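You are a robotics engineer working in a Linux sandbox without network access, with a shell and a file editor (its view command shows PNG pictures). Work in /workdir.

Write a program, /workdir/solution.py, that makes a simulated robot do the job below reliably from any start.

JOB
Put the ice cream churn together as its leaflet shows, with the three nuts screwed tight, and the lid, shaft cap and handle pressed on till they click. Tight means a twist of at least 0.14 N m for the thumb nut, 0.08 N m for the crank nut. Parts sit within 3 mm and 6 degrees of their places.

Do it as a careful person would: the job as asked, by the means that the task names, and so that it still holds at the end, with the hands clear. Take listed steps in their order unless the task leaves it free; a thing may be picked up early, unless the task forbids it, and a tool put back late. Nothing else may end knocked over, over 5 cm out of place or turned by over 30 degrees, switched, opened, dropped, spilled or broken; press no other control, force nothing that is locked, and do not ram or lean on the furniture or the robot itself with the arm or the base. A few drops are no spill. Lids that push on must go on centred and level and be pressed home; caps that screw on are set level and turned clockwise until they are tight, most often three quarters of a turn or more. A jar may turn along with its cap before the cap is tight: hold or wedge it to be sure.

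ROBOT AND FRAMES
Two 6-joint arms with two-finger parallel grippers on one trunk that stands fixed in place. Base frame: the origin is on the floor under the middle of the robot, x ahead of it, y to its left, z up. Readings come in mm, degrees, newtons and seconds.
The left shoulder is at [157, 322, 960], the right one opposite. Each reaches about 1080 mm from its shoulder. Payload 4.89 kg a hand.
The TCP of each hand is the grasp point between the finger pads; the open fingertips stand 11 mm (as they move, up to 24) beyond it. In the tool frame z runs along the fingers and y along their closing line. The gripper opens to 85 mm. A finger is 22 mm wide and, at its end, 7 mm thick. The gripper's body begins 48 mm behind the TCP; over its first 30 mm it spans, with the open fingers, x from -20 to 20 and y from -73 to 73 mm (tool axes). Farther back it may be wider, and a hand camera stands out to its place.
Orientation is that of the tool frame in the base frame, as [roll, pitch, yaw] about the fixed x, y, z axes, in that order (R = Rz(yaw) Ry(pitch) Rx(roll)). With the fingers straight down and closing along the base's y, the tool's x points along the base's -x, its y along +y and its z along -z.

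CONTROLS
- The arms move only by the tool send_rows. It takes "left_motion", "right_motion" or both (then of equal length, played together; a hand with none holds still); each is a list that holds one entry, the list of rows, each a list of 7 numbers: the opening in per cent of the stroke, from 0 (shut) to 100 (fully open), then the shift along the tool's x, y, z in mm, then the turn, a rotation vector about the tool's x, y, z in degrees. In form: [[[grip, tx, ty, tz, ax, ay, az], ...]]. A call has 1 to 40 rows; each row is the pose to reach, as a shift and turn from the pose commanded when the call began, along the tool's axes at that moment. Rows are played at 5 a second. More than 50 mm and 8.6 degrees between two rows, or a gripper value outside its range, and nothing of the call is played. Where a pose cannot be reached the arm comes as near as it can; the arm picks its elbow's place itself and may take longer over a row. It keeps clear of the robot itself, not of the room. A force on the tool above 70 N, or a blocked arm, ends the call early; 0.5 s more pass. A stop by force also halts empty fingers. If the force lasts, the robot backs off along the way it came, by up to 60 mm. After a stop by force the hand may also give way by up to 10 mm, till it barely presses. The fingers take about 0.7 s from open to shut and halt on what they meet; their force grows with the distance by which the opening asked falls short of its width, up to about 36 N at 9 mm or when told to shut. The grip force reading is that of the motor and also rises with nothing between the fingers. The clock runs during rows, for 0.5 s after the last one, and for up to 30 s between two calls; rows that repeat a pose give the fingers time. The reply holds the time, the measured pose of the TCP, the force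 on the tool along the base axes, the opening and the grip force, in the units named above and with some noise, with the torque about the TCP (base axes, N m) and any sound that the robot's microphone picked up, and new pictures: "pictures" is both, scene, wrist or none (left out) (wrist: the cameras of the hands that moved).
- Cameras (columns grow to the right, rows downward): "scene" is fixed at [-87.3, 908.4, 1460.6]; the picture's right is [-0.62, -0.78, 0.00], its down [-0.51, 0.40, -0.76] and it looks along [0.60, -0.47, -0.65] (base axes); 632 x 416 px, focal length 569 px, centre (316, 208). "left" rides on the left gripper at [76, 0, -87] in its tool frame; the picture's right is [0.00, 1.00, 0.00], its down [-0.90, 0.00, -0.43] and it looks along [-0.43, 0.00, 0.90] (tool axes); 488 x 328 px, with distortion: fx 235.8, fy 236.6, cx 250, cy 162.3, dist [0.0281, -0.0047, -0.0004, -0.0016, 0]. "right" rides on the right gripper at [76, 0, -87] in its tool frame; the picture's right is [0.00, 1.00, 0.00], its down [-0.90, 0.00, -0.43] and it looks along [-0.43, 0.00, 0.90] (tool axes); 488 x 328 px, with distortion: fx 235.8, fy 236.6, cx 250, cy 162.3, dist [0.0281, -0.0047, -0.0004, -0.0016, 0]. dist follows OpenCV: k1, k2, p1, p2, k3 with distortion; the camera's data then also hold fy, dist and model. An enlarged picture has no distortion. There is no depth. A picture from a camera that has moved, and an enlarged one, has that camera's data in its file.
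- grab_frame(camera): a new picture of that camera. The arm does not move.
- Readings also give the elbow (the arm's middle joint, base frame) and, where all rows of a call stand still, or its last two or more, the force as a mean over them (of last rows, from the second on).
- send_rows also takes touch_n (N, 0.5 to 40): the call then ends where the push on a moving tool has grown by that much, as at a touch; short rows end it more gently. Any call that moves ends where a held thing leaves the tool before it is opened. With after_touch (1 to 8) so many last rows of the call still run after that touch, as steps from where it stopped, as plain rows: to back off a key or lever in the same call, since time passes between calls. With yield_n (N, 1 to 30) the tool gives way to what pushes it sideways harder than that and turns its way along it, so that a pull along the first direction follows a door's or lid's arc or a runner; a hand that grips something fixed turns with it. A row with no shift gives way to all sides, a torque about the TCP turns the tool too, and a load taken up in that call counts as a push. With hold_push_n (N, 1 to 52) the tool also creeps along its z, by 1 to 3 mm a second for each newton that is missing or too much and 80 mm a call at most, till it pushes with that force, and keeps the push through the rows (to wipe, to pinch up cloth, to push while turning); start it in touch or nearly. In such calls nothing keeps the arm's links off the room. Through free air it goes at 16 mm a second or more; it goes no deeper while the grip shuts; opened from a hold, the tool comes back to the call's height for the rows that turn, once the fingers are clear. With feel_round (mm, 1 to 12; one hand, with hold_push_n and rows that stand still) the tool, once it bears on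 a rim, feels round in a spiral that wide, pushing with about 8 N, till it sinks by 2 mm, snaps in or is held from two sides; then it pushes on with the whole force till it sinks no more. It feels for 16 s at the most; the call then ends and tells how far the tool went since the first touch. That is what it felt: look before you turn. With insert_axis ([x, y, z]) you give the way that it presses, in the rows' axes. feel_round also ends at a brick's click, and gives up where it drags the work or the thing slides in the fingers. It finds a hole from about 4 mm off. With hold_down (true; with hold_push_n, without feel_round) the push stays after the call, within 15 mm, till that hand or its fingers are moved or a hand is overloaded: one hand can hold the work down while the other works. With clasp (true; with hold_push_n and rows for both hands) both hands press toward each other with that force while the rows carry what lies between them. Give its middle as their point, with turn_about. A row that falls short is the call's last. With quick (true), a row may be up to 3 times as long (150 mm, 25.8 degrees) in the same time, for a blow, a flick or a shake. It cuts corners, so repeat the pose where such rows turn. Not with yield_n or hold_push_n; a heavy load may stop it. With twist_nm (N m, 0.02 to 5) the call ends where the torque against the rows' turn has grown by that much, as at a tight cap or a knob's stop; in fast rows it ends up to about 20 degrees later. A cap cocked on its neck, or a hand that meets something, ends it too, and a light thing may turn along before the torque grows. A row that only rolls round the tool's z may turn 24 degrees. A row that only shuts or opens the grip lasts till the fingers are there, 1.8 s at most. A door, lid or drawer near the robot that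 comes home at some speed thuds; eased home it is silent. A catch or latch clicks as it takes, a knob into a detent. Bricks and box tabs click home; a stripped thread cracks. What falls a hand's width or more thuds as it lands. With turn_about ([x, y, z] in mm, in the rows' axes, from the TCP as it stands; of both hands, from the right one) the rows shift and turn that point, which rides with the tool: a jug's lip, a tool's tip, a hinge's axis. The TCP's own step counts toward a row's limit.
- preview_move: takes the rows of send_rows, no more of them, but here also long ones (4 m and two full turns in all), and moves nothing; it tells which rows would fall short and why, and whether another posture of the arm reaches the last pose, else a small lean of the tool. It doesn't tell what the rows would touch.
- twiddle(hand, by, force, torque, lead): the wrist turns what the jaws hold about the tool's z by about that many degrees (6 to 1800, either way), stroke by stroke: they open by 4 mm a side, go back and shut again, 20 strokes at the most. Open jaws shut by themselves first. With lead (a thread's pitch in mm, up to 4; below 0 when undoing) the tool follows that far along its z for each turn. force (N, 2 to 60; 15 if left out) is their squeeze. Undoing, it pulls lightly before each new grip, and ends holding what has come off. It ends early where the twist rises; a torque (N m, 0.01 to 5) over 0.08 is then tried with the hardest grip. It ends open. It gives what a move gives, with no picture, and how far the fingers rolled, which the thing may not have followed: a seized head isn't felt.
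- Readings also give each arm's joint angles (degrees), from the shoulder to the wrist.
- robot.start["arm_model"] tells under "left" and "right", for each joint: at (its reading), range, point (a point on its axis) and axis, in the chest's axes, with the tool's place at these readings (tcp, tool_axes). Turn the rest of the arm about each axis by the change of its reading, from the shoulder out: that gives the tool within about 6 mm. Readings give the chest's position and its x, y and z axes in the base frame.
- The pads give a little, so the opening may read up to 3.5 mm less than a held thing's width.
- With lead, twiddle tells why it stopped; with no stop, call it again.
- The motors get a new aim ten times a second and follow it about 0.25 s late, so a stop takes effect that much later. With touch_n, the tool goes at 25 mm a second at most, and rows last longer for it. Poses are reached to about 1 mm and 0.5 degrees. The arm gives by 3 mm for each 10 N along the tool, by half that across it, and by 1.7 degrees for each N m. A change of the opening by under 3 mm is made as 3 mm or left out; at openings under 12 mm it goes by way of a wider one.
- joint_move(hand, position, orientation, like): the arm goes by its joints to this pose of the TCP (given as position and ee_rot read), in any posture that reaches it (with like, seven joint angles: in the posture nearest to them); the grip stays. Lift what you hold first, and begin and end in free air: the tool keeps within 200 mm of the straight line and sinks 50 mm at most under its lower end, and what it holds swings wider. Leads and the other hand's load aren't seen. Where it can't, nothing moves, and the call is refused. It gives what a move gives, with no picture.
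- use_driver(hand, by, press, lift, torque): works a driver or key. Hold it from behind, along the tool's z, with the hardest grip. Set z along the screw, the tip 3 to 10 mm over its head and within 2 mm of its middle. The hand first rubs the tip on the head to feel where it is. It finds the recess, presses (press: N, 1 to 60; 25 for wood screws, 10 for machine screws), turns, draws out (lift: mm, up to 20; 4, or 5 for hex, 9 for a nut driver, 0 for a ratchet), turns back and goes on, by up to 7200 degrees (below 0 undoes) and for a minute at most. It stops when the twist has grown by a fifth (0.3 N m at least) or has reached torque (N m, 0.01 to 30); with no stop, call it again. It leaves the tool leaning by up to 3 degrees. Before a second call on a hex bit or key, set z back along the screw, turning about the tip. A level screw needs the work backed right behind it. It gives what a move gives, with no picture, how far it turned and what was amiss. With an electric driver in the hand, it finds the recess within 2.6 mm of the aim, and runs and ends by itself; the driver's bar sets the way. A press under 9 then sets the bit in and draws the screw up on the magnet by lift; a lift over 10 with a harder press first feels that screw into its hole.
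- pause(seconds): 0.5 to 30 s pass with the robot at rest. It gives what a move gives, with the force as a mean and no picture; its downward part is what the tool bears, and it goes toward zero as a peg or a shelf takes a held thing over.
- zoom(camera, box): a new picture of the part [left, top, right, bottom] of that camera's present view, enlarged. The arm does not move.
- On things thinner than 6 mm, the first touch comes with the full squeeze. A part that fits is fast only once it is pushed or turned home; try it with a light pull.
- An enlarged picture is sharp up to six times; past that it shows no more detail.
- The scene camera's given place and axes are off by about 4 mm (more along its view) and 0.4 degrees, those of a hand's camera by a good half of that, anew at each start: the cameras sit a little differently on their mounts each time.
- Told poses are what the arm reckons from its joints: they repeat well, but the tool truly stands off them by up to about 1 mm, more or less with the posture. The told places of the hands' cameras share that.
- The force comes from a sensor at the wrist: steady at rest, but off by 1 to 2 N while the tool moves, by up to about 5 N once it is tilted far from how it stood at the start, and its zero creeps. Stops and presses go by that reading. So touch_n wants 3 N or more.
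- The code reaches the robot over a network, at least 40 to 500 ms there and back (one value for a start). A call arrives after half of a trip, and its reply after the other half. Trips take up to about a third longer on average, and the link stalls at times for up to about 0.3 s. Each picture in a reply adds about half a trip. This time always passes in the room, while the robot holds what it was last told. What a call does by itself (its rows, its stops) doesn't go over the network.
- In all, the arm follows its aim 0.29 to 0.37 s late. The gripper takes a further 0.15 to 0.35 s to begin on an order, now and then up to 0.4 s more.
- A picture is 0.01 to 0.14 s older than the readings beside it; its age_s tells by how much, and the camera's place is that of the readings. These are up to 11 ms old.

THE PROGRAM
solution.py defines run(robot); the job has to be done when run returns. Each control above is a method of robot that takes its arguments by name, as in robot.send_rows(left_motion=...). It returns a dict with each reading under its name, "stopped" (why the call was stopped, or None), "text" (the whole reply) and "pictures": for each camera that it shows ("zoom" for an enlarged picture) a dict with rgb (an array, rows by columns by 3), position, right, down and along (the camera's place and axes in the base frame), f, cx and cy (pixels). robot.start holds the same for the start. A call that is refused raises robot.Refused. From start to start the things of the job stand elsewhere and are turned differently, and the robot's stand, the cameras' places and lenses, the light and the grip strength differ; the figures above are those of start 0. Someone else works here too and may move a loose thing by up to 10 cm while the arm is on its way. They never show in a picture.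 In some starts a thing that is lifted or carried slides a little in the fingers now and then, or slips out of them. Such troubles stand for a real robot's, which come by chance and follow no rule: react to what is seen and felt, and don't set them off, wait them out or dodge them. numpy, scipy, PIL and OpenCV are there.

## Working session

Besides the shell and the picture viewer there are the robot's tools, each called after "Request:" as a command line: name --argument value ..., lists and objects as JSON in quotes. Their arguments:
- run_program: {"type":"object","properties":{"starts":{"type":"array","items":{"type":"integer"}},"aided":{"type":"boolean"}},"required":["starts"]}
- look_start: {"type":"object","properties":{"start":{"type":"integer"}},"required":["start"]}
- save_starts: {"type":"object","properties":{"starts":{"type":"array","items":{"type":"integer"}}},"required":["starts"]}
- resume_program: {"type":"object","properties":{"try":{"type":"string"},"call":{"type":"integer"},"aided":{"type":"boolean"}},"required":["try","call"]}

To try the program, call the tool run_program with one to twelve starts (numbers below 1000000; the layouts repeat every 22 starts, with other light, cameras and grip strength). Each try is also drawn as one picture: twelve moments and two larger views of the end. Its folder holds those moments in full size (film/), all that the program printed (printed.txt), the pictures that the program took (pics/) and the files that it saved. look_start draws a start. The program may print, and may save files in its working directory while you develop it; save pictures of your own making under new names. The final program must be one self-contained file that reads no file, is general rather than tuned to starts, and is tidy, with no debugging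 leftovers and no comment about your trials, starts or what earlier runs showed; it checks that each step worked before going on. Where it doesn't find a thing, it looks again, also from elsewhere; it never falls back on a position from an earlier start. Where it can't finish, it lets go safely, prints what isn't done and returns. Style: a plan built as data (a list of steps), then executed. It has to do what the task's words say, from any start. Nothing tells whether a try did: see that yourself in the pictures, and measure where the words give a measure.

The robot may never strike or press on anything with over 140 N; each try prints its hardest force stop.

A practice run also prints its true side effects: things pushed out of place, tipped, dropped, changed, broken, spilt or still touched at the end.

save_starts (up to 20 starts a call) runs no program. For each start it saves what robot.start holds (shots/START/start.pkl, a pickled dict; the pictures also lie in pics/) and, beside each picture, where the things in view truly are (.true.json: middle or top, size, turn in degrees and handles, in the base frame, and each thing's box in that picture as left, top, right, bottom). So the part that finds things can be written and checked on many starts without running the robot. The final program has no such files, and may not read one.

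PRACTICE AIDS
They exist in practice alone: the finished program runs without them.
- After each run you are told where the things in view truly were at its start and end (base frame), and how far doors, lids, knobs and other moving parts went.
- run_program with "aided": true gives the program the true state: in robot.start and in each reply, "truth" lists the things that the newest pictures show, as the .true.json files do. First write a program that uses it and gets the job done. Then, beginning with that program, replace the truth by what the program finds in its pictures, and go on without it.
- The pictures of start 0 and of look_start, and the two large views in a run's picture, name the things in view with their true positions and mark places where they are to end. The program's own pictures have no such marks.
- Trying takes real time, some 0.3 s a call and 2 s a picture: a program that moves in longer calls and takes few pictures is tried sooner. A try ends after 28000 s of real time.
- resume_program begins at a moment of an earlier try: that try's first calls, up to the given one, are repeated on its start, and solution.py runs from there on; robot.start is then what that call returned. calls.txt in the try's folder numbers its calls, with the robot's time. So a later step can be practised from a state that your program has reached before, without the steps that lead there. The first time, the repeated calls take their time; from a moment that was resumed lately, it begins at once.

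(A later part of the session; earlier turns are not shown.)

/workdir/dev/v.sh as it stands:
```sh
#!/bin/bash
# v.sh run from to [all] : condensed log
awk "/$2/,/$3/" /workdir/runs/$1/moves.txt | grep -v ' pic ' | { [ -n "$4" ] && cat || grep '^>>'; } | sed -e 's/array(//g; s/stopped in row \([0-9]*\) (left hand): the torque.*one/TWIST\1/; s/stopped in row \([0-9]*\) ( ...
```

View /workdir/runs/018_start7/film.png

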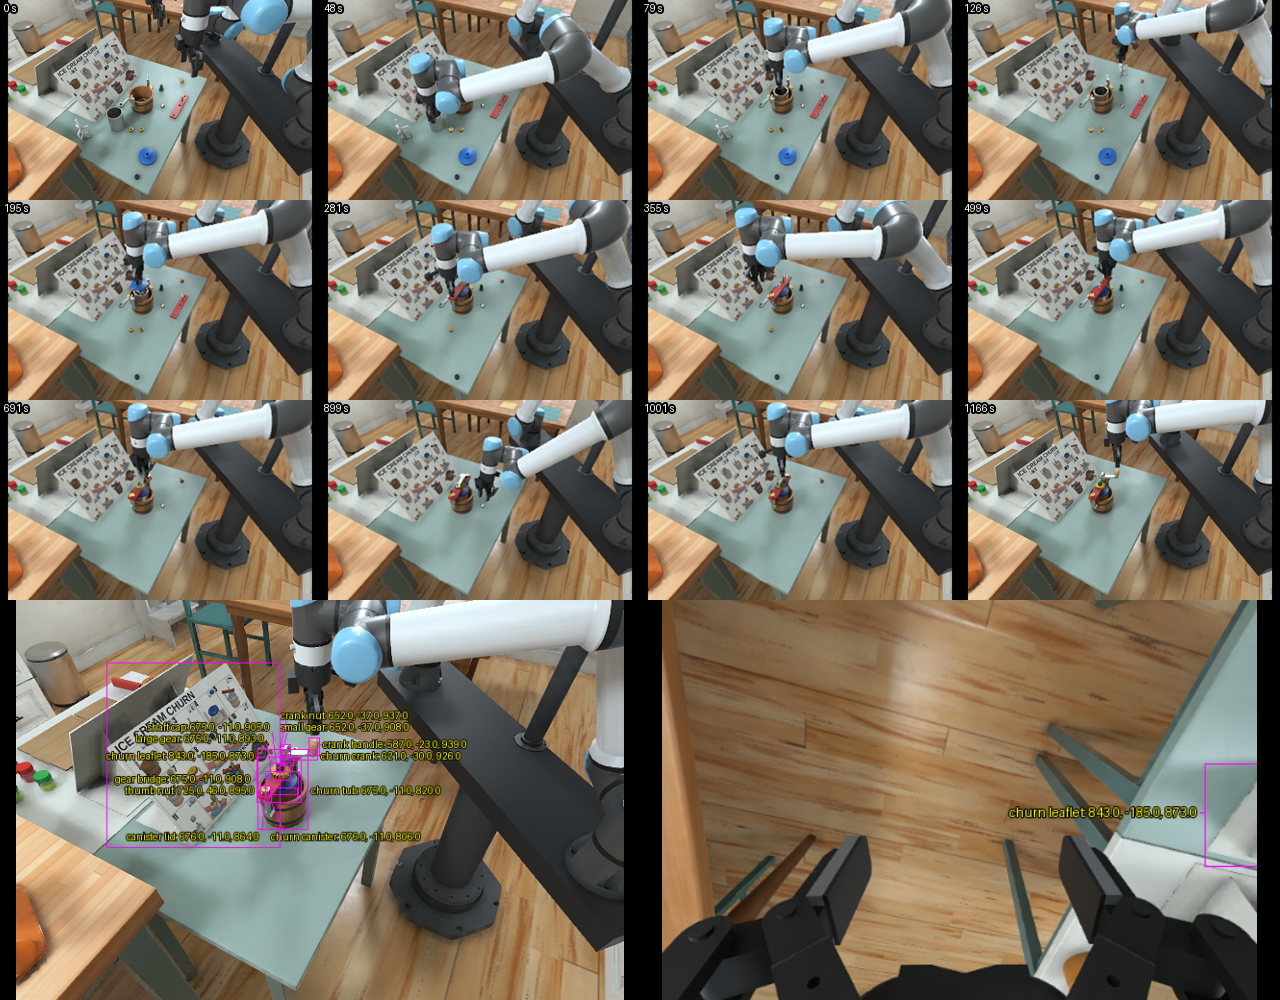

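```bash
cd /workdir && grep -h '=====' runs/018_start7/moves.txt; W=230 dev/v.sh 018_start7 '===== crank call' '===== crank nut' | grep -v attitude | head -120
```

```text
>> ===== start call 1 real 0 cpu 1
>> ===== canister call 27 real 59 cpu 13
>> ===== dasher call 50 real 119 cpu 20
>> ===== lid call 93 real 253 cpu 41
>> ===== bridge call 130 real 363 cpu 58
>> ===== first thumb nut call 154 real 425 cpu 63
>> ===== second thumb nut call 203 real 687 cpu 71
>> ===== large gear call 271 real 1052 cpu 78
>> ===== shaft cap call 301 real 1129 cpu 92
>> ===== small gear call 338 real 1237 cpu 106
>> ===== crank call 368 real 1315 cpu 118
>> ===== crank nut call 556 real 2082 cpu 141
>> ===== handle call 621 real 2535 cpu 157
>> ===== turn call 705 real 2770 cpu 190
>> ===== end call 718 real 2830 cpu 194
===== crank call 368 real 1315 cpu 118
measure tub 0.95 [675.1 -7.58 739.99] 45.09 0.00 moved [ 0.18 -0.27 -0.13] 0.02 TRUE[675, -8, 820] y-135 t0 z740.0
measure small gear 0.74 [650.82 -31.69 888.66] 18.77 0.03 moved [-0.09 0.07 -0.61] 0.11 TRUE[650, -33, 908] y109 t0 z888.0
measure crank 0.81 [783.54 -47.94 739.9 ] -140.34 0.00 moved [-0.04 -0.4 -0.07] -0.02 TRUE[759, -69, 753] y-140 t0 z740.0
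colour 1.00
take crank 27.90 [-0.28 -0.97 -0.44] 0 TRUE[759, -69, 754] y-141 t0 z740.0
hold crank (0.85, [-0.34, 0.11, -0.68]), [-0.07, 0.06, 0.22])) (0.86, [-0.43, 0.12, -0.61]), [-0.07, -0.03, 0.21]))
bring 0.88 [ 0.1 -0.05 -0.02] 0.18 TRUE[675, -8, 820] y-135 t0 z740.0
hold crank (0.82, [0. , 0.05, 0.06]), [-0.11, -0. , 0.02])) (0.82, [-0.11, 0.05, 0.19]), [-0.12, -0.06, 0.01]))
insert crank 0 4 13.26 [ 0.1 0. -0.4] TRUE[668, -2, 937] y63 t8 z918.0
insert crank 0 10 12.76 [0.4 0.2 1.2] TRUE[668, -2, 937] y63 t8 z917.0
insert crank 1 4 12.76 [-0.5 0.9 0.7] TRUE[666, -1, 937] y68 t8 z917.0
insert crank 1 10 12.66 [-0.8 0.5 1.7] TRUE[666, -1, 937] y68 t8 z917.0
insert crank 2 4 12.96 [0. 0.3 0.2] TRUE[671, -4, 937] y58 t8 z917.0
insert crank 2 10 12.96 [0. 0.2 0.4] TRUE[671, -4, 937] y58 t8 z917.0
insert crank 3 4 12.86 [-0.3 0. 0.2] TRUE[669, -2, 937] y63 t8 z917.0
insert crank 3 10 12.86 [0.2 0.5 0.9] TRUE[670, -2, 937] y63 t8 z917.0
insert crank 4 4 12.56 [-0.2 0.3 -0.1] TRUE[666, 1, 937] y68 t8 z917.0
insert crank 4 10 12.56 [0.5 0.3 0.6] TRUE[666, 1, 937] y68 t8 z917.0
insert crank 5 4 13.26 [0. 0.3 0.5] TRUE[671, -2, 937] y58 t8 z917.0
insert crank 5 10 12.86 [-0.2 0.3 -0.2] TRUE[671, -3, 937] y58 t8 z917.0
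insert crank 6 4 12.76 [-0.2 0.8 0.3] TRUE[667, -2, 937] y63 t8 z917.0
insert crank 6 10 12.76 [-0.4 0.6 0.7] TRUE[667, -2, 937] y63 t8 z917.0
insert crank 7 4 13.56 [-0.4 0.6 0.7] TRUE[665, -2, 938] y68 t8 z918.0
insert crank 7 10 13.56 [-0.4 0.9 1. ] TRUE[665, -2, 938] y68 t8 z918.0
insert crank 8 4 13.86 [-0.1 0.7 0.2] TRUE[671, -5, 938] y58 t8 z918.0
insert crank 8 10 13.86 [0. 0.8 1. ] TRUE[672, -5, 938] y58 t8 z918.0
insert crank 9 4 12.96 [-0.6 0. 0.2] TRUE[670, -2, 937] y63 t8 z917.0
insert crank 9 10 12.96 [0.1 0.2 0.1] TRUE[670, -2, 937] y63 t8 z917.0
insert crank 10 4 12.76 [ 0.1 -0.1 0.2] TRUE[667, 1, 937] y68 t8 z917.0
insert crank 10 10 12.76 [0. 0.1 0.4] TRUE[667, 1, 937] y68 t8 z917.0
insert crank 11 4 13.46 [-0.3 0.3 0.6] TRUE[670, -1, 937] y59 t8 z917.0
insert crank 11 10 13.26 [ 0.1 -0.5 0.8] TRUE[671, -1, 937] y59 t8 z917.0
insert crank 12 4 13.46 [-0.1 0.4 0.4] TRUE[667, -1, 937] y63 t8 z918.0
insert crank 12 10 13.36 [0.2 0.5 0. ] TRUE[667, -1, 937] y63 t8 z918.0
insert crank 13 4 13.86 [0. 0.2 0.8] TRUE[663, -1, 938] y68 t8 z918.0
insert crank 13 10 13.86 [-0.3 0.3 1.5] TRUE[663, -1, 938] y68 t8 z918.0
insert crank 14 4 12.26 [-0.2 0.4 -0.1] TRUE[669, -5, 936] y58 t8 z917.0
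insert crank 14 10 12.26 [-0.8 0.5 1.2] TRUE[669, -5, 936] y58 t8 z917.0
insert crank 15 4 13.66 [-0.5 1. 0.3] TRUE[668, -5, 938] y63 t8 z918.0
insert crank 15 10 13.36 [-1.1 3. 1.8] TRUE[668, -4, 937] y63 t8 z918.0
insert crank 16 4 13.56 [-0.2 0.4 0.5] TRUE[667, -3, 938] y68 t8 z918.0
insert crank 16 10 13.76 [-0.1 0.8 1. ] TRUE[667, -3, 938] y68 t8 z918.0
insert crank 17 4 12.76 [-0.8 0.4 0.6] TRUE[673, -5, 937] y58 t8 z917.0
insert crank 17 10 12.76 [-0.5 0.3 1.3] TRUE[673, -5, 937] y58 t8 z917.0
TROUBLE the crank does not go onto its seat
hold crank (0.06, [0.03, 0.03, 0.07]), [ 0.01, -0.02, -0.15])) (0.14, [ 0.58, 0.06, -2.58]), [ 0. , -4.95, -0.98]))
measure tub 0.80 [674.93 -8.42 739.8 ] 55.72 0.00 moved [-0.17 -0.84 -0.19] 10.63 TRUE[675, -9, 820] y-134 t0 z740.0
measure small gear 0.19 [654.52 -35.47 888.42] 39.55 0.03 moved [-0.99 1.13 -0.06] 10.15 TRUE[651, -34, 908] y110 t0 z888.0
measure crank 0.78 [648.01 184.21 740.08] 75.28 0.00 moved [1.56 1.98 0.41] 15.28 TRUE[656, 214, 753] y75 t0 z740.0
colour 1.00
take crank 27.60 [0.09 0.13 0.08] 0 TRUE[656, 214, 754] y75 t0 z740.0
hold crank (0.75, [0.31, 0.1 , 0.27]), [ 0.04, -0.34, 0.01])) (0.74, [ 0.65, 0.1 , -0.12]), [ 0.04, -0.22, 0.02]))
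bring 0.76 [-0.05 -0.03 0. ] 0.04 TRUE[675, -9, 820] y-134 t0 z740.0
hold crank (0.84, [ 0.09, 0.03, -0.01]), [-0.02, 0.07, -0.16])) (0.83, [ 0.44, 0.03, -0.41]), [-0.02, 0.32, -0.13]))
insert crank 0 4 13.84 [-0.1 0.2 0.3] TRUE[672, -9, 942] y60 t0 z928.0
insert crank 0 10 13.64 [-0.8 0.5 0.3] TRUE[667, -5, 940] y71 t4 z924.0
insert crank 1 4 13.74 [-0.1 0.5 0.1] TRUE[664, -5, 940] y76 t4 z924.0
insert crank 1 10 13.74 [-0.5 0.6 1.4] TRUE[664, -5, 940] y76 t4 z924.0
insert crank 2 4 13.54 [0. 0.4 0.7] TRUE[669, -7, 940] y66 t4 z924.0
insert crank 2 10 13.54 [-0.3 0.7 1.1] TRUE[669, -7, 940] y66 t4 z924.0
insert crank 3 4 13.74 [-2.6 1.5 0.7] TRUE[667, -5, 940] y71 t4 z923.0
insert crank 3 10 13.74 [-3.4 1.5 1.7] TRUE[667, -5, 940] y71 t4 z923.0
insert crank 4 4 13.54 [-0.4 0.3 0.6] TRUE[664, -4, 940] y76 t4 z923.0
insert crank 4 10 13.44 [-1. 0.7 0.7] TRUE[664, -4, 940] y76 t4 z923.0
insert crank 5 4 13.34 [0.2 0.5 0.6] TRUE[669, -5, 940] y66 t4 z923.0
insert crank 5 10 13.34 [0.2 0.4 0.6] TRUE[669, -5, 940] y66 t4 z923.0
insert crank 6 4 13.54 [0. 0.4 0.5] TRUE[666, -5, 940] y71 t4 z923.0
insert crank 6 10 13.54 [-0.1 0.4 1.1] TRUE[666, -5, 940] y71 t4 z923.0
insert crank 7 4 13.84 [-0.5 0.4 0.5] TRUE[663, -5, 940] y76 t4 z923.0
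insert crank 7 10 13.84 [-0.9 0.3 1.1] TRUE[663, -5, 940] y76 t5 z923.0
insert crank 8 4 13.64 [-1.5 1.7 0.3] TRUE[669, -7, 940] y66 t5 z923.0
insert crank 8 10 13.64 [-3.4 1.5 0.9] TRUE[670, -7, 940] y66 t5 z923.0
insert crank 9 4 13.64 [-4.1 -0.5 0.8] TRUE[668, -6, 940] y71 t5 z923.0
insert crank 9 10 13.64 [-3.7 -0.8 0.8] TRUE[668, -6, 940] y71 t5 z922.0
insert crank 10 4 12.84 [-0.4 0.3 -0.1] TRUE[664, -2, 939] y76 t5 z922.0
insert crank 10 10 12.84 [-1.6 0.2 0.7] TRUE[664, -3, 939] y76 t5 z922.0
insert crank 11 4 12.54 [0. 0.4 1.2] TRUE[669, -4, 939] y66 t5 z922.0
insert crank 11 10 12.34 [-0.2 0.1 0.6] TRUE[669, -4, 938] y66 t5 z921.0
insert crank 12 4 12.24 [0.3 0.5 0.4] TRUE[664, -4, 938] y71 t5 z921.0
insert crank 12 10 12.24 [0. 0.4 0.7] TRUE[664, -4, 938] y71 t6 z921.0
insert crank 13 4 13.64 [-0.1 0.4 0.8] TRUE[661, -5, 940] y76 t6 z922.0
insert crank 13 10 13.34 [0.6 0.4 1.5] TRUE[662, -5, 939] y76 t6 z922.0
insert crank 14 4 13.54 [0. 0.5 0.5] TRUE[668, -8, 939] y66 t6 z922.0
insert crank 14 10 13.54 [0.2 0.3 1.1] TRUE[668, -8, 939] y66 t6 z922.0
insert crank 15 4 13.64 [0.2 0.1 0.4] TRUE[666, -8, 940] y71 t6 z922.0
insert crank 15 10 13.64 [-0.1 0.3 1.5] TRUE[666, -8, 940] y71 t6 z922.0
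insert crank 16 4 13.54 [-2. 1.6 0.8] TRUE[665, -6, 939] y76 t6 z922.0
insert crank 16 10 13.54 [-2.8 1.9 1.3] TRUE[665, -6, 939] y76 t6 z922.0
insert crank 17 4 13.24 [-1.8 -0.5 0.5] TRUE[671, -8, 939] y67 t6 z921.0
insert crank 17 10 13.24 [-3.7 -0.7 1. ] TRUE[671, -8, 939] y67 t6 z921.0
TROUBLE the crank does not go onto its seat
hold crank (0.17, [-0.3 , 0.17, -0.66]), [ 0.01, -0.07, -0.52])) (0.35, [-0.67, -0.12, -0.98]), [-0.04, 4.44, -1.13]))
measure tub 0.83 [675.47 -10.7 739.7 ] 50.13 0.00 moved [ 0.54 -2.28 -0.11] -5.60 TRUE[675, -11, 820] y-131 t0 z740.0
measure small gear 0.79 [652.78 -36.57 888.52] 22.71 0.03 moved [-0.62 0.28 0.16] -1.10 TRUE[652, -37, 908] y113 t0 z888.0
measure crank 0.80 [478.23 -27.98 740.19] 51.30 0.00 moved [1.72 1.73 0.52] 11.30 TRUE[498, -4, 753] y51 t0 z740.0
colour 0.93
take crank 27.90 [-0.32 -0.21 0.37] 0 TRUE[498, -4, 754] y51 t0 z740.0
hold crank (0.77, [0.29, 0.11, 0.42]), [-0.01, -0.31, 0.08])) (0.78, [0.44, 0.11, 0.28]), [-0.01, -0.32, 0.08]))
bring 0.87 [-0.08 0.02 -0.01] -0.45 TRUE[675, -11, 820] y-131 t0 z740.0
hold crank (0.8, [ 0.08, 0.04, -0.05]), [-0.09, 0. , 0.01])) (0.81, [ 0.42, 0.04, -0.47]), [-0.08, 0.2 , 0.03]))
insert crank 0 4 -0.60 [-0.3 0.4 1.5] TRUE[672, -12, 927] y53 t0 z914.0
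measure tub 0.93 [675.33 -10.64 739.77] 48.65 0.00 moved [-0.14 0.06 0.07] -1.47 TRUE[675, -11, 820] y-131 t0 z740.0
measure crank 0.80 [652.87 -36.63 914.23] 54.27 2.97 moved [ 0.88 -0.71 -0.37] 2.63 TRUE[671, -11, 926] y54 t3 z910.0
offset crank 0.80 [ 0.88 -0.71 -0.37] 2.97
===== crank nut call 556 real 2082 cpu 141
```

```bash
cd /workdir && W=230 dev/v.sh 018_start0 '===== crank call' 'TROUBLE the tub cannot' | grep -v -e attitude -e stroke -e tighten | head -70
```

```text
===== crank call 363 real 1515 cpu 116
measure tub 0.95 [595.43 283.9 740.16] 64.19 0.01 moved [-0.01 -0.25 -0.13] -0.02 TRUE[596, 284, 820] y-116 t0 z740.0
measure small gear 0.82 [579.68 252.42 888.33] 47.56 0.20 moved [-0.06 0.21 0.46] 0.08 TRUE[580, 252, 908] y137 t0 z888.0
measure crank 0.86 [431.68 110.97 740.04] -147.38 0.00 moved [0.28 0.41 1.49] 0.04 TRUE[405, 94, 753] y-148 t0 z740.0
colour 1.00
take crank 26.00 [-0.56 0.33 -0.02] 0 TRUE[408, 88, 754] y-135 t1 z740.0
hold crank (0.28, [0.16, 0.09, 0.49]), [ 0.03, -0.02, -0.92])) (0.32, [0.54, 0.07, 0.25]), [ 0.01, 0.2 , -2.56]))
bring 0.76 [-0.15 -0.08 -0.02] 0.07 TRUE[596, 284, 820] y-116 t0 z740.0
hold crank (0.37, [0.15, 0.01, 0.03]), [-0.02, -0.04, -0.15])) (0.4, [ 0.87, 0. , -0.79]), [-0.03, 0.4 , -1.39]))
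insert crank 0 4 12.39 [0.4 0.3 1.8] TRUE[581, 284, 941] y89 t1 z927.0
insert crank 0 10 12.29 [0.8 0.3 1.7] TRUE[581, 284, 941] y89 t1 z927.0
insert crank 1 4 12.49 [0.6 0.6 1.6] TRUE[578, 284, 941] y94 t1 z927.0
insert crank 1 10 12.39 [0.8 0.5 1.5] TRUE[578, 284, 941] y94 t0 z927.0
insert crank 2 4 -1.31 [0.4 0.8 1.9] TRUE[583, 284, 928] y84 t0 z914.0
measure tub 0.93 [595.19 284.07 740.24] 64.25 0.01 moved [-0.24 0.17 0.08] 0.06 TRUE[596, 284, 820] y-116 t0 z740.0
measure crank 0.45 [579.52 253.2 915.5 ] 68.14 2.97 moved [0.04 0.72 1.09] -4.61 TRUE[582, 285, 926] y85 t6 z908.0
measure crank 0.29 [578.55 253.24 927. ] 73.31 1.25 moved [-0.92 0.76 0.59] 0.57 TRUE[582, 285, 926] y85 t6 z908.0
measure crank 0.26 [585.72 253.14 937.68] 84.67 1.03 moved [ 6.25 0.66 -0.73] 11.93 TRUE[582, 285, 926] y85 t6 z908.0
offset crank 0.45 [0.04 0.72 1.09] 2.97
===== crank nut call 399 real 1642 cpu 126
measure tub 0.93 [595.22 284.05 740.17] 64.35 0.01 moved [ 0.03 -0.02 -0.06] 0.10 TRUE[596, 284, 820] y-116 t0 z740.0
measure bridge 0.82 [594.62 284.27 878.42] -116.06 0.09 moved [-0.3 0.06 -0.06] 0.02 TRUE[596, 284, 908] y-116 t0 z878.0
measure crank nut 0.61 [557.91 117.9 740.21] moved [-0.09 -0.24 1.09] 0.00 TRUE[558, 118, 748] y1 t0 z740.0
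colour 0.82
take crank nut 21.60 [0.14 0.18 0.3 ] 0 TRUE[558, 118, 748] y1 t0 z740.0
hold crank nut (0.56, [-0.57, -0.13, 0.02]), [-0.07, 0.16, -0. ])) (0.62, [-0.91, -0.15, 0.63]), [-0.06, 0.64, -0. ]))
bring 0.89 [ 0.01 -0.13 0.04] -0.07 TRUE[596, 284, 820] y-116 t0 z740.0
hold crank nut (0.56, [-0.02, 0.04, 0.03]), [-0.06, 0.05, -0. ])) (0.55, [-0.09, 0.04, 0.19]), [-0.05, 0.3 , 0. ]))
insert crank nut 0 4 0.09 [0.9 0.2 1.4] TRUE[580, 253, 943] y13 t0 z935.0
sweep -165 165 6.00
measure tub 0.87 [594.82 283.45 740.24] 63.25 0.01 moved [-0.41 -0.6 0.07] -1.10 TRUE[595, 283, 820] y-117 t0 z740.0
measure crank nut 0.76 [578.56 252.58 928.97] 14.10 0.19 moved [ 0.31 -0.03 -0.06] -0.00 TRUE[579, 252, 937] y16 t0 z929.0
offset crank nut 0.76 [ 0.31 -0.03 -0.06] 0.19
===== handle call 451 real 2050 cpu 139
shunt handle 81.30 26 90.00 -40 0 0
measure handle 0.72 [477.92 221.5 750.62] -160.90 81.77 moved [-0.04 -0.44 1.96] -14.29 TRUE[463, 212, 752] y-45 t82 z732.0
colour 1.00
take handle 25.70 [ 0.88 0.25 -0.41] -40 TRUE[463, 212, 752] y-45 t82 z732.0
hold handle (0.31, [ 0.14, -0.12, -0.05]), [ 0.01, 0. , -0. ])) (0.73, [ 0.24, -0.13, 1.47]), [ 0.02, -0.16, -0. ]))
hold handle (0.7, [-0.01, -0.02, -0.02]), [ 0.1 , -0.11, -0. ])) (0.7, [-0.02, -0.02, -0.02]), [ 0.11, -0.16, -0. ]))
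measure tub 0.93 [594.8 283.44 739.97] 63.24 0.01 moved [-0.01 -0.01 -0.27] -0.01 TRUE[595, 283, 820] y-117 t0 z740.0
measure crank 0.38 [578.04 252.96 915.2 ] 66.47 1.59 moved [-0.56 0.12 -0.04] -0.66 TRUE[582, 284, 926] y83 t3 z911.0
measure handle 0.83 [428.62 146.06 739.93] -100.00 0.00 moved [-0.34 0.21 0.2 ] -0.00 TRUE[429, 146, 758] y48 t0 z740.0
colour 1.00
take handle 25.70 [0.09 0.25 0.4 ] 0 TRUE[429, 146, 759] y48 t0 z740.0
hold handle (0.69, [-0.38, -0.13, -0.42]), [ 0.1 , 0.04, -0. ])) (0.68, [-0.46, -0.13, -0.37]), [ 0.1 , -0.05, 0. ]))
bring 0.92 [ 0.16 -0.06 0.06] 0.05 TRUE[595, 283, 820] y-117 t0 z740.0
hold handle (0.61, [-0.07, 0. , 0.14]), [-0.01, -0.01, -0. ])) (0.6, [-0.12, 0. , 0.23]), [-0.01, 0.01, -0. ]))
TROUBLE the handle met nothing at its seat
hold handle (0.68, [ 0.02, 0.01, -0.1 ]), [-0.07, 0.05, -0. ])) (0.68, [ 0.04, 0.01, -0.13]), [-0.07, 0.06, -0. ]))
measure tub 0.91 [594.85 283.32 740.19] 63.30 0.01 moved [ 0.05 -0.12 0.22] 0.06 TRUE[595, 283, 820] y-117 t0 z740.0
measure crank 0.25 [577.9 252.55 915.42] 69.85 2.41 moved [-0.77 -0.15 -0.04] 2.67 TRUE[582, 284, 926] y84 t3 z910.0
measure handle 0.78 [518.31 446.32 740.39] -60.00 0.00 moved [-0.67 0.47 0.66] -0.00 TRUE[519, 446, 758] y89 t0 z740.0
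colour 1.00
take handle 25.70 [-1.02 0.13 0.14] 0 TRUE[519, 446, 759] y89 t0 z740.0
hold handle (0.73, [-0.42, -0.14, -0.16]), [0.04, 0.07, 0. ])) (0.72, [-0.53, -0.14, -0.04]), [0.03, 0.03, 0. ]))
bring 0.93 [0.14 0.13 0.02] 0.04 TRUE[595, 283, 820] y-117 t0 z740.0
hold handle (0.65, [-0.06, 0.04, 0.15]), [0.02, 0.04, 0. ])) (0.63, [-0.13, 0.04, 0.27]), [0.03, 0.09, 0. ]))
insert handle 0 4 -4.41 [0.6 0.4 1.4] TRUE[604, 314, 939] y74 t0 z920.0
TROUBLE the handle is not under the fingertips
measure tub 0.90 [594.82 283.22 740.27] 63.30 0.01 moved [-0.03 -0.1 0.08] -0.00 TRUE[595, 283, 820] y-117 t0 z740.0
measure handle 0.20 [603.75 316. 923.09] -74.90 0.07 moved [-0.14 2.27 -0.21] 0.00 TRUE[621, 318, 900] y89 t82 z880.0
measure handle 0.15 [603.93 315.82 924.11] -74.90 0.04 moved [ 0.05 2.09 -0.79] -0.00 TRUE[621, 318, 900] y89 t82 z880.0
measure handle 0.19 [603.28 314.68 931.36] -74.90 0.06 moved [-0.61 0.95 -0.93] 0.00 TRUE[621, 318, 900] y89 t82 z880.0
measure handle 0.18 [605.03 314.71 940.93] -74.90 0.03 moved [ 1.15 0.99 -0.37] 0.00 TRUE[621, 318, 900] y89 t82 z880.0
offset handle 0.20 [-0.14 2.27 -0.21] 0.07
scrutinise handle 0.11 3 [614.22 29.48 757.39] 69.76 TRUE[621, 318, 900] y89 t82 z880.0
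scrutinise handle 0.08 3 [706.64 27.73 751.95] 79.31 TRUE[621, 318, 900] y89 t82 z880.0
scrutinise handle 0.08 3 [719.26 180.4 750.93] 78.84 TRUE[621, 318, 900] y89 t82 z880.0
scrutinise handle 0.63 3 [620.78 318.67 900.74] 81.26 TRUE[621, 318, 900] y89 t82 z880.0
```

```bash
cd /workdir && W=200 dev/v.sh 018_start7 '===== crank call' 'insert crank 1 4' all | cut -c1-190 | tail -24; echo ....; awk '/TROUBLE the crank does not/{n++} n==1' runs/018_start7/moves.txt | grep -B8 -A8 'insert crank 0 4' | sed -e 's/\.0\([], ]\)/\1/g; s/  */ /g' | cut -c1-190; grep -h 'take crank ' runs/*/moves.txt
```

```text
measure small gear 0.74 [650.82 -31.69 888.66] 18.77 0.03 moved [-0.09 0.07 -0.61] 0.11 TRUE[650, -33, 908] y109 t0 z888.0
# 375 t 656.4 l 1 p [650.9 -31.4 993.5] r -74 e [ 0. -0.2 0.3] [-0.1 0. -0.1] F [-0. 0.1 -0. ] M [-0.02 0. 0.02] w 46 46 
# 376 t 658.5 l 7 {'quick': True} p [ 772.4 -107.9 825.9] r -127 e [-0.3 -0.3 0.1] [-0.1 0. 0. ] F [0.2 0.4 0.3] M [-0.05 0.02 0.02] w 46 46 
# 378 t 659.9 l 2 {'quick': True} p [783.6 -47.3 821.6] r -131 e [0. 0.2 0.8] [ 0.3 -0.1 0. ] F [ 0. 0.1 -0.2] M [-0.02 0. 0.01] w 46 46 
measure crank 0.81 [783.54 -47.94 739.9 ] -140.34 0.00 moved [-0.04 -0.4 -0.07] -0.02 TRUE[759, -69, 753] y-140 t0 z740.0
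colour 1.00
# 380 t 663.4 l 12 {'touch_n': 5} p [784.2 -48.5 765.1] r -131 e [ 0.7 -0.6 -0.6] [-0.2 0. 0. ] F [-0.2 0.2 0.3] M [-0.05 -0.03 0.02] w 46 46 
# 381 t 665.1 l 2 p [784.2 -48.6 765.3] r -131 e [ 0.7 -0.7 -0.4] [-0.2 0. 0. ] F [-0.2 0.2 0.3] M [-0.06 -0.05 0.01] w 0 27.9 
take crank 27.90 [-0.28 -0.97 -0.44] 0 TRUE[759, -69, 754] y-141 t0 z740.0
# 382 t 666.1 l 2 p [784.4 -48.7 779.2] r -131 e [ 0.9 -0.8 -0.5] [-0.2 0. 0. ] F [ 0.3 0.5 -0.6] M [-0.08 0.02 0. ] w 0 27.9 
hold crank (0.85, [-0.34, 0.11, -0.68]), [-0.07, 0.06, 0.22])) (0.86, [-0.43, 0.12, -0.61]), [-0.07, -0.03, 0.21]))
# 384 t 672 l 24 {'quick': True} p [649.9 -31.7 977.7] r 61 e [-0.4 0.5 0.3] [-0.1 -0. -0.3] F [ 0. 0.3 -0.2] M [-0.05 0.01 0.01] w 0 27.9 
bring 0.88 [ 0.1 -0.05 -0.02] 0.18 TRUE[675, -8, 820] y-135 t0 z740.0
hold crank (0.82, [0. , 0.05, 0.06]), [-0.11, -0. , 0.02])) (0.82, [-0.11, 0.05, 0.19]), [-0.12, -0.06, 0.01]))
# 387 t 673.3 l 1 p [650.8 -32.1 974.4] r 61 e [ 0.5 0.1 -0. ] [ 0.4 -0.1 0.1] F [ 0.1 0.1 -0.2] M [-0.03 0.01 0.03] w 0 27.9 
# 388 t 674.2 l 1 p [649.7 -32. 967.7] r 61 e [-0.6 0.2 0.3] [-0. 0. 0.1] F [-0.3 0.2 0. ] M [-0.05 -0.02 0.01] w 0 27.9 
# 389 t 676.2 l 7 {'touch_n': 4.0} p [651.3 -32.4 958.4] r 61 e [ 1. -0.2 -0. ] [-0. 0. 0.1] F [-0.2 0.2 -0.4] M [-0.05 -0.03 0.01] w 0 27.9 
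# 390 t 677.7 l 10 {'touch_n': 4} p [650.7 -32.4 952.7] r 61 e [ 0.4 -0.2 0.1] [-0. 0. 0.1] F [ 0.1 0. -0.4] M [-0.02 0.04 0.02] w 0 25.2 stop5 touch
insert crank 0 4 13.26 [ 0.1 0. -0.4] TRUE[668, -2, 937] y63 t8 z918.0
# 391 t 679.1 l 8 {'touch_n': 10} p [650.8 -32.5 952.2] r 61 e [ 0.5 -0.3 -0. ] [-0. 0. 0.1] F [0.4 0.2 1.2] M [-0.05 0.04 0. ] w 0 25.2 stop4 touch
insert crank 0 10 12.76 [0.4 0.2 1.2] TRUE[668, -2, 937] y63 t8 z917.0
# 392 t 680.2 l 2 p [650.9 -32.6 953.9] r 66 e [ 0.5 -0.4 -0.3] [-0.1 0.1 -0.3] F [ 0. 0.5 -0.2] M [-0.09 -0.01 0.02] w 0 25.2 
# 393 t 681.4 l 9 {'touch_n': 4} p [650.9 -32.4 952.2] r 66 e [ 0.5 -0.2 -0.1] [-0.1 0.1 -0.3] F [-0.5 0.9 0.7] M [-0.11 -0.01 0. ] w 0 25.2 stop3 touch
insert crank 1 4 12.76 [-0.5 0.9 0.7] TRUE[666, -1, 937] y68 t8 z917.0
....
>> bring 0.76 [-0.05 -0.03 0. ] 0.04 TRUE[675, -9, 820] y-134 t0 z740.0
>> pic 81
>> hold crank (0.84, array([ 0.09, 0.03, -0.01]), array([-0.02, 0.07, -0.16])) (0.83, array([ 0.44, 0.03, -0.41]), array([-0.02, 0.32, -0.13]))
>> pic 82
# 466 t 776.5 l 1 p [656.1 -36.4 975.8] r 71 e [ 0. -0.1 0.1] [-0. -0.1 0.1] F [-0.6 0.3 -0.4] M [-0.09 -0.08 0.02] w 0 27.6 
# 467 t 777.4 l 1 p [656.2 -36.3 968.4] r 71 e [ 0.1 -0. -0.3] [-0. 0. -0.2] F [-0.3 0.3 0.3] M [-0.06 -0.03 0.01] w 0 27.6 
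# 468 t 779.2 l 6 {'touch_n': 4.0} p [656. -35.7 959.6] r 72 e [-0.1 0.6 -0.1] [ 0.5 -0.1 0.1] F [-0.2 0.4 -0.3] M [-0.07 -0.02 0.01] w 0 27.6 
# 469 t 780.7 l 10 {'touch_n': 4} p [656.2 -35.8 954.5] r 72 e [0.1 0.5 0.1] [0.4 0. 0.1] F [-0.1 0.2 0.3] M [-0.05 -0.02 0.01] w 0 27.6 stopped in row 5 (left hand): touch
>> insert crank 0 4 13.84 [-0.1 0.2 0.3] TRUE[672, -9, 942] y60 t0 z928.0
# 470 t 782.1 l 8 {'touch_n': 10} p [656. -35.8 954.3] r 72 e [-0.1 0.5 0.1] [0.4 0. 0.1] F [-0.8 0.5 0.3] M [-0.05 0.03 0.02] w 0 26 stopped in row 4 (left hand): touch
>> insert crank 0 10 13.64 [-0.8 0.5 0.3] TRUE[667, -5, 940] y71 t4 z924.0
# 471 t 783.1 l 2 p [655.8 -36. 956.6] r 76 e [-0.3 0.2 0.4] [ 0.5 0.1 -0.1] F [-0.9 1.3 -0.5] M [-0.07 -0.05 0.02] w 0 26 
# 472 t 784.4 l 9 {'touch_n': 4} p [655.4 -35.9 954.4] r 76 e [-0.7 0.3 -0. ] [ 0.4 0. -0.2] F [-0.1 0.5 0.1] M [-0.08 -0.03 0.01] w 0 26 stopped in row 4 (left hand): touch
>> insert crank 1 4 13.74 [-0.1 0.5 0.1] TRUE[664, -5, 940] y76 t4 z924.0
# 473 t 785.7 l 8 {'touch_n': 10} p [655.3 -35.9 954.4] r 76 e [-0.8 0.3 -0. ] [ 0.4 0. -0.2] F [-0.5 0.6 1.4] M [-0.09 0.01 0.02] w 0 26 stopped in row 4 (left hand): touch
>> insert crank 1 10 13.74 [-0.5 0.6 1.4] TRUE[664, -5, 940] y76 t4 z924.0
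# 474 t 787 l 3 p [655.6 -36. 955.9] r 66 e [-0.5 0.3 -0.5] [ 0.4 -0. -0.2] F [-0.6 0.6 -0.4] M [-0.11 -0.07 0.01] w 0 26 
>> take crank 28.70 [-0.5  -0.31 -0.29] TRUE[405.0, 94.0, 754.0] y-147.0 t0 z740.0
>> take crank nut 21.60 [-0.25  0.06 -0.09] TRUE[558.0, 117.0, 748.0] y1.0 t0 z740.0
>> take crank 26.00 [-0.56  0.33 -0.02] 0 TRUE[408.0, 88.0, 754.0] y-135.0 t1 z740.0
>> take crank nut 21.60 [0.14 0.18 0.3 ] 0 TRUE[558.0, 118.0, 748.0] y1.0 t0 z740.0
>> take crank 27.90 [-0.28 -0.97 -0.44] 0 TRUE[759.0, -69.0, 754.0] y-141.0 t0 z740.0
>> take crank 27.60 [0.09 0.13 0.08] 0 TRUE[656.0, 214.0, 754.0] y75.0 t0 z740.0
>> take crank 27.90 [-0.32 -0.21  0.37] 0 TRUE[498.0, -4.0, 754.0] y51.0 t0 z740.0
>> take crank nut 21.60 [-0.56  0.21  0.06] -10 TRUE[572.0, 28.0, 748.0] y90.0 t0 z740.0
>> take crank nut 21.60 [-0.25 -0.19 -0.25] 0 TRUE[519.0, 56.0, 748.0] y79.0 t0 z740.0
```

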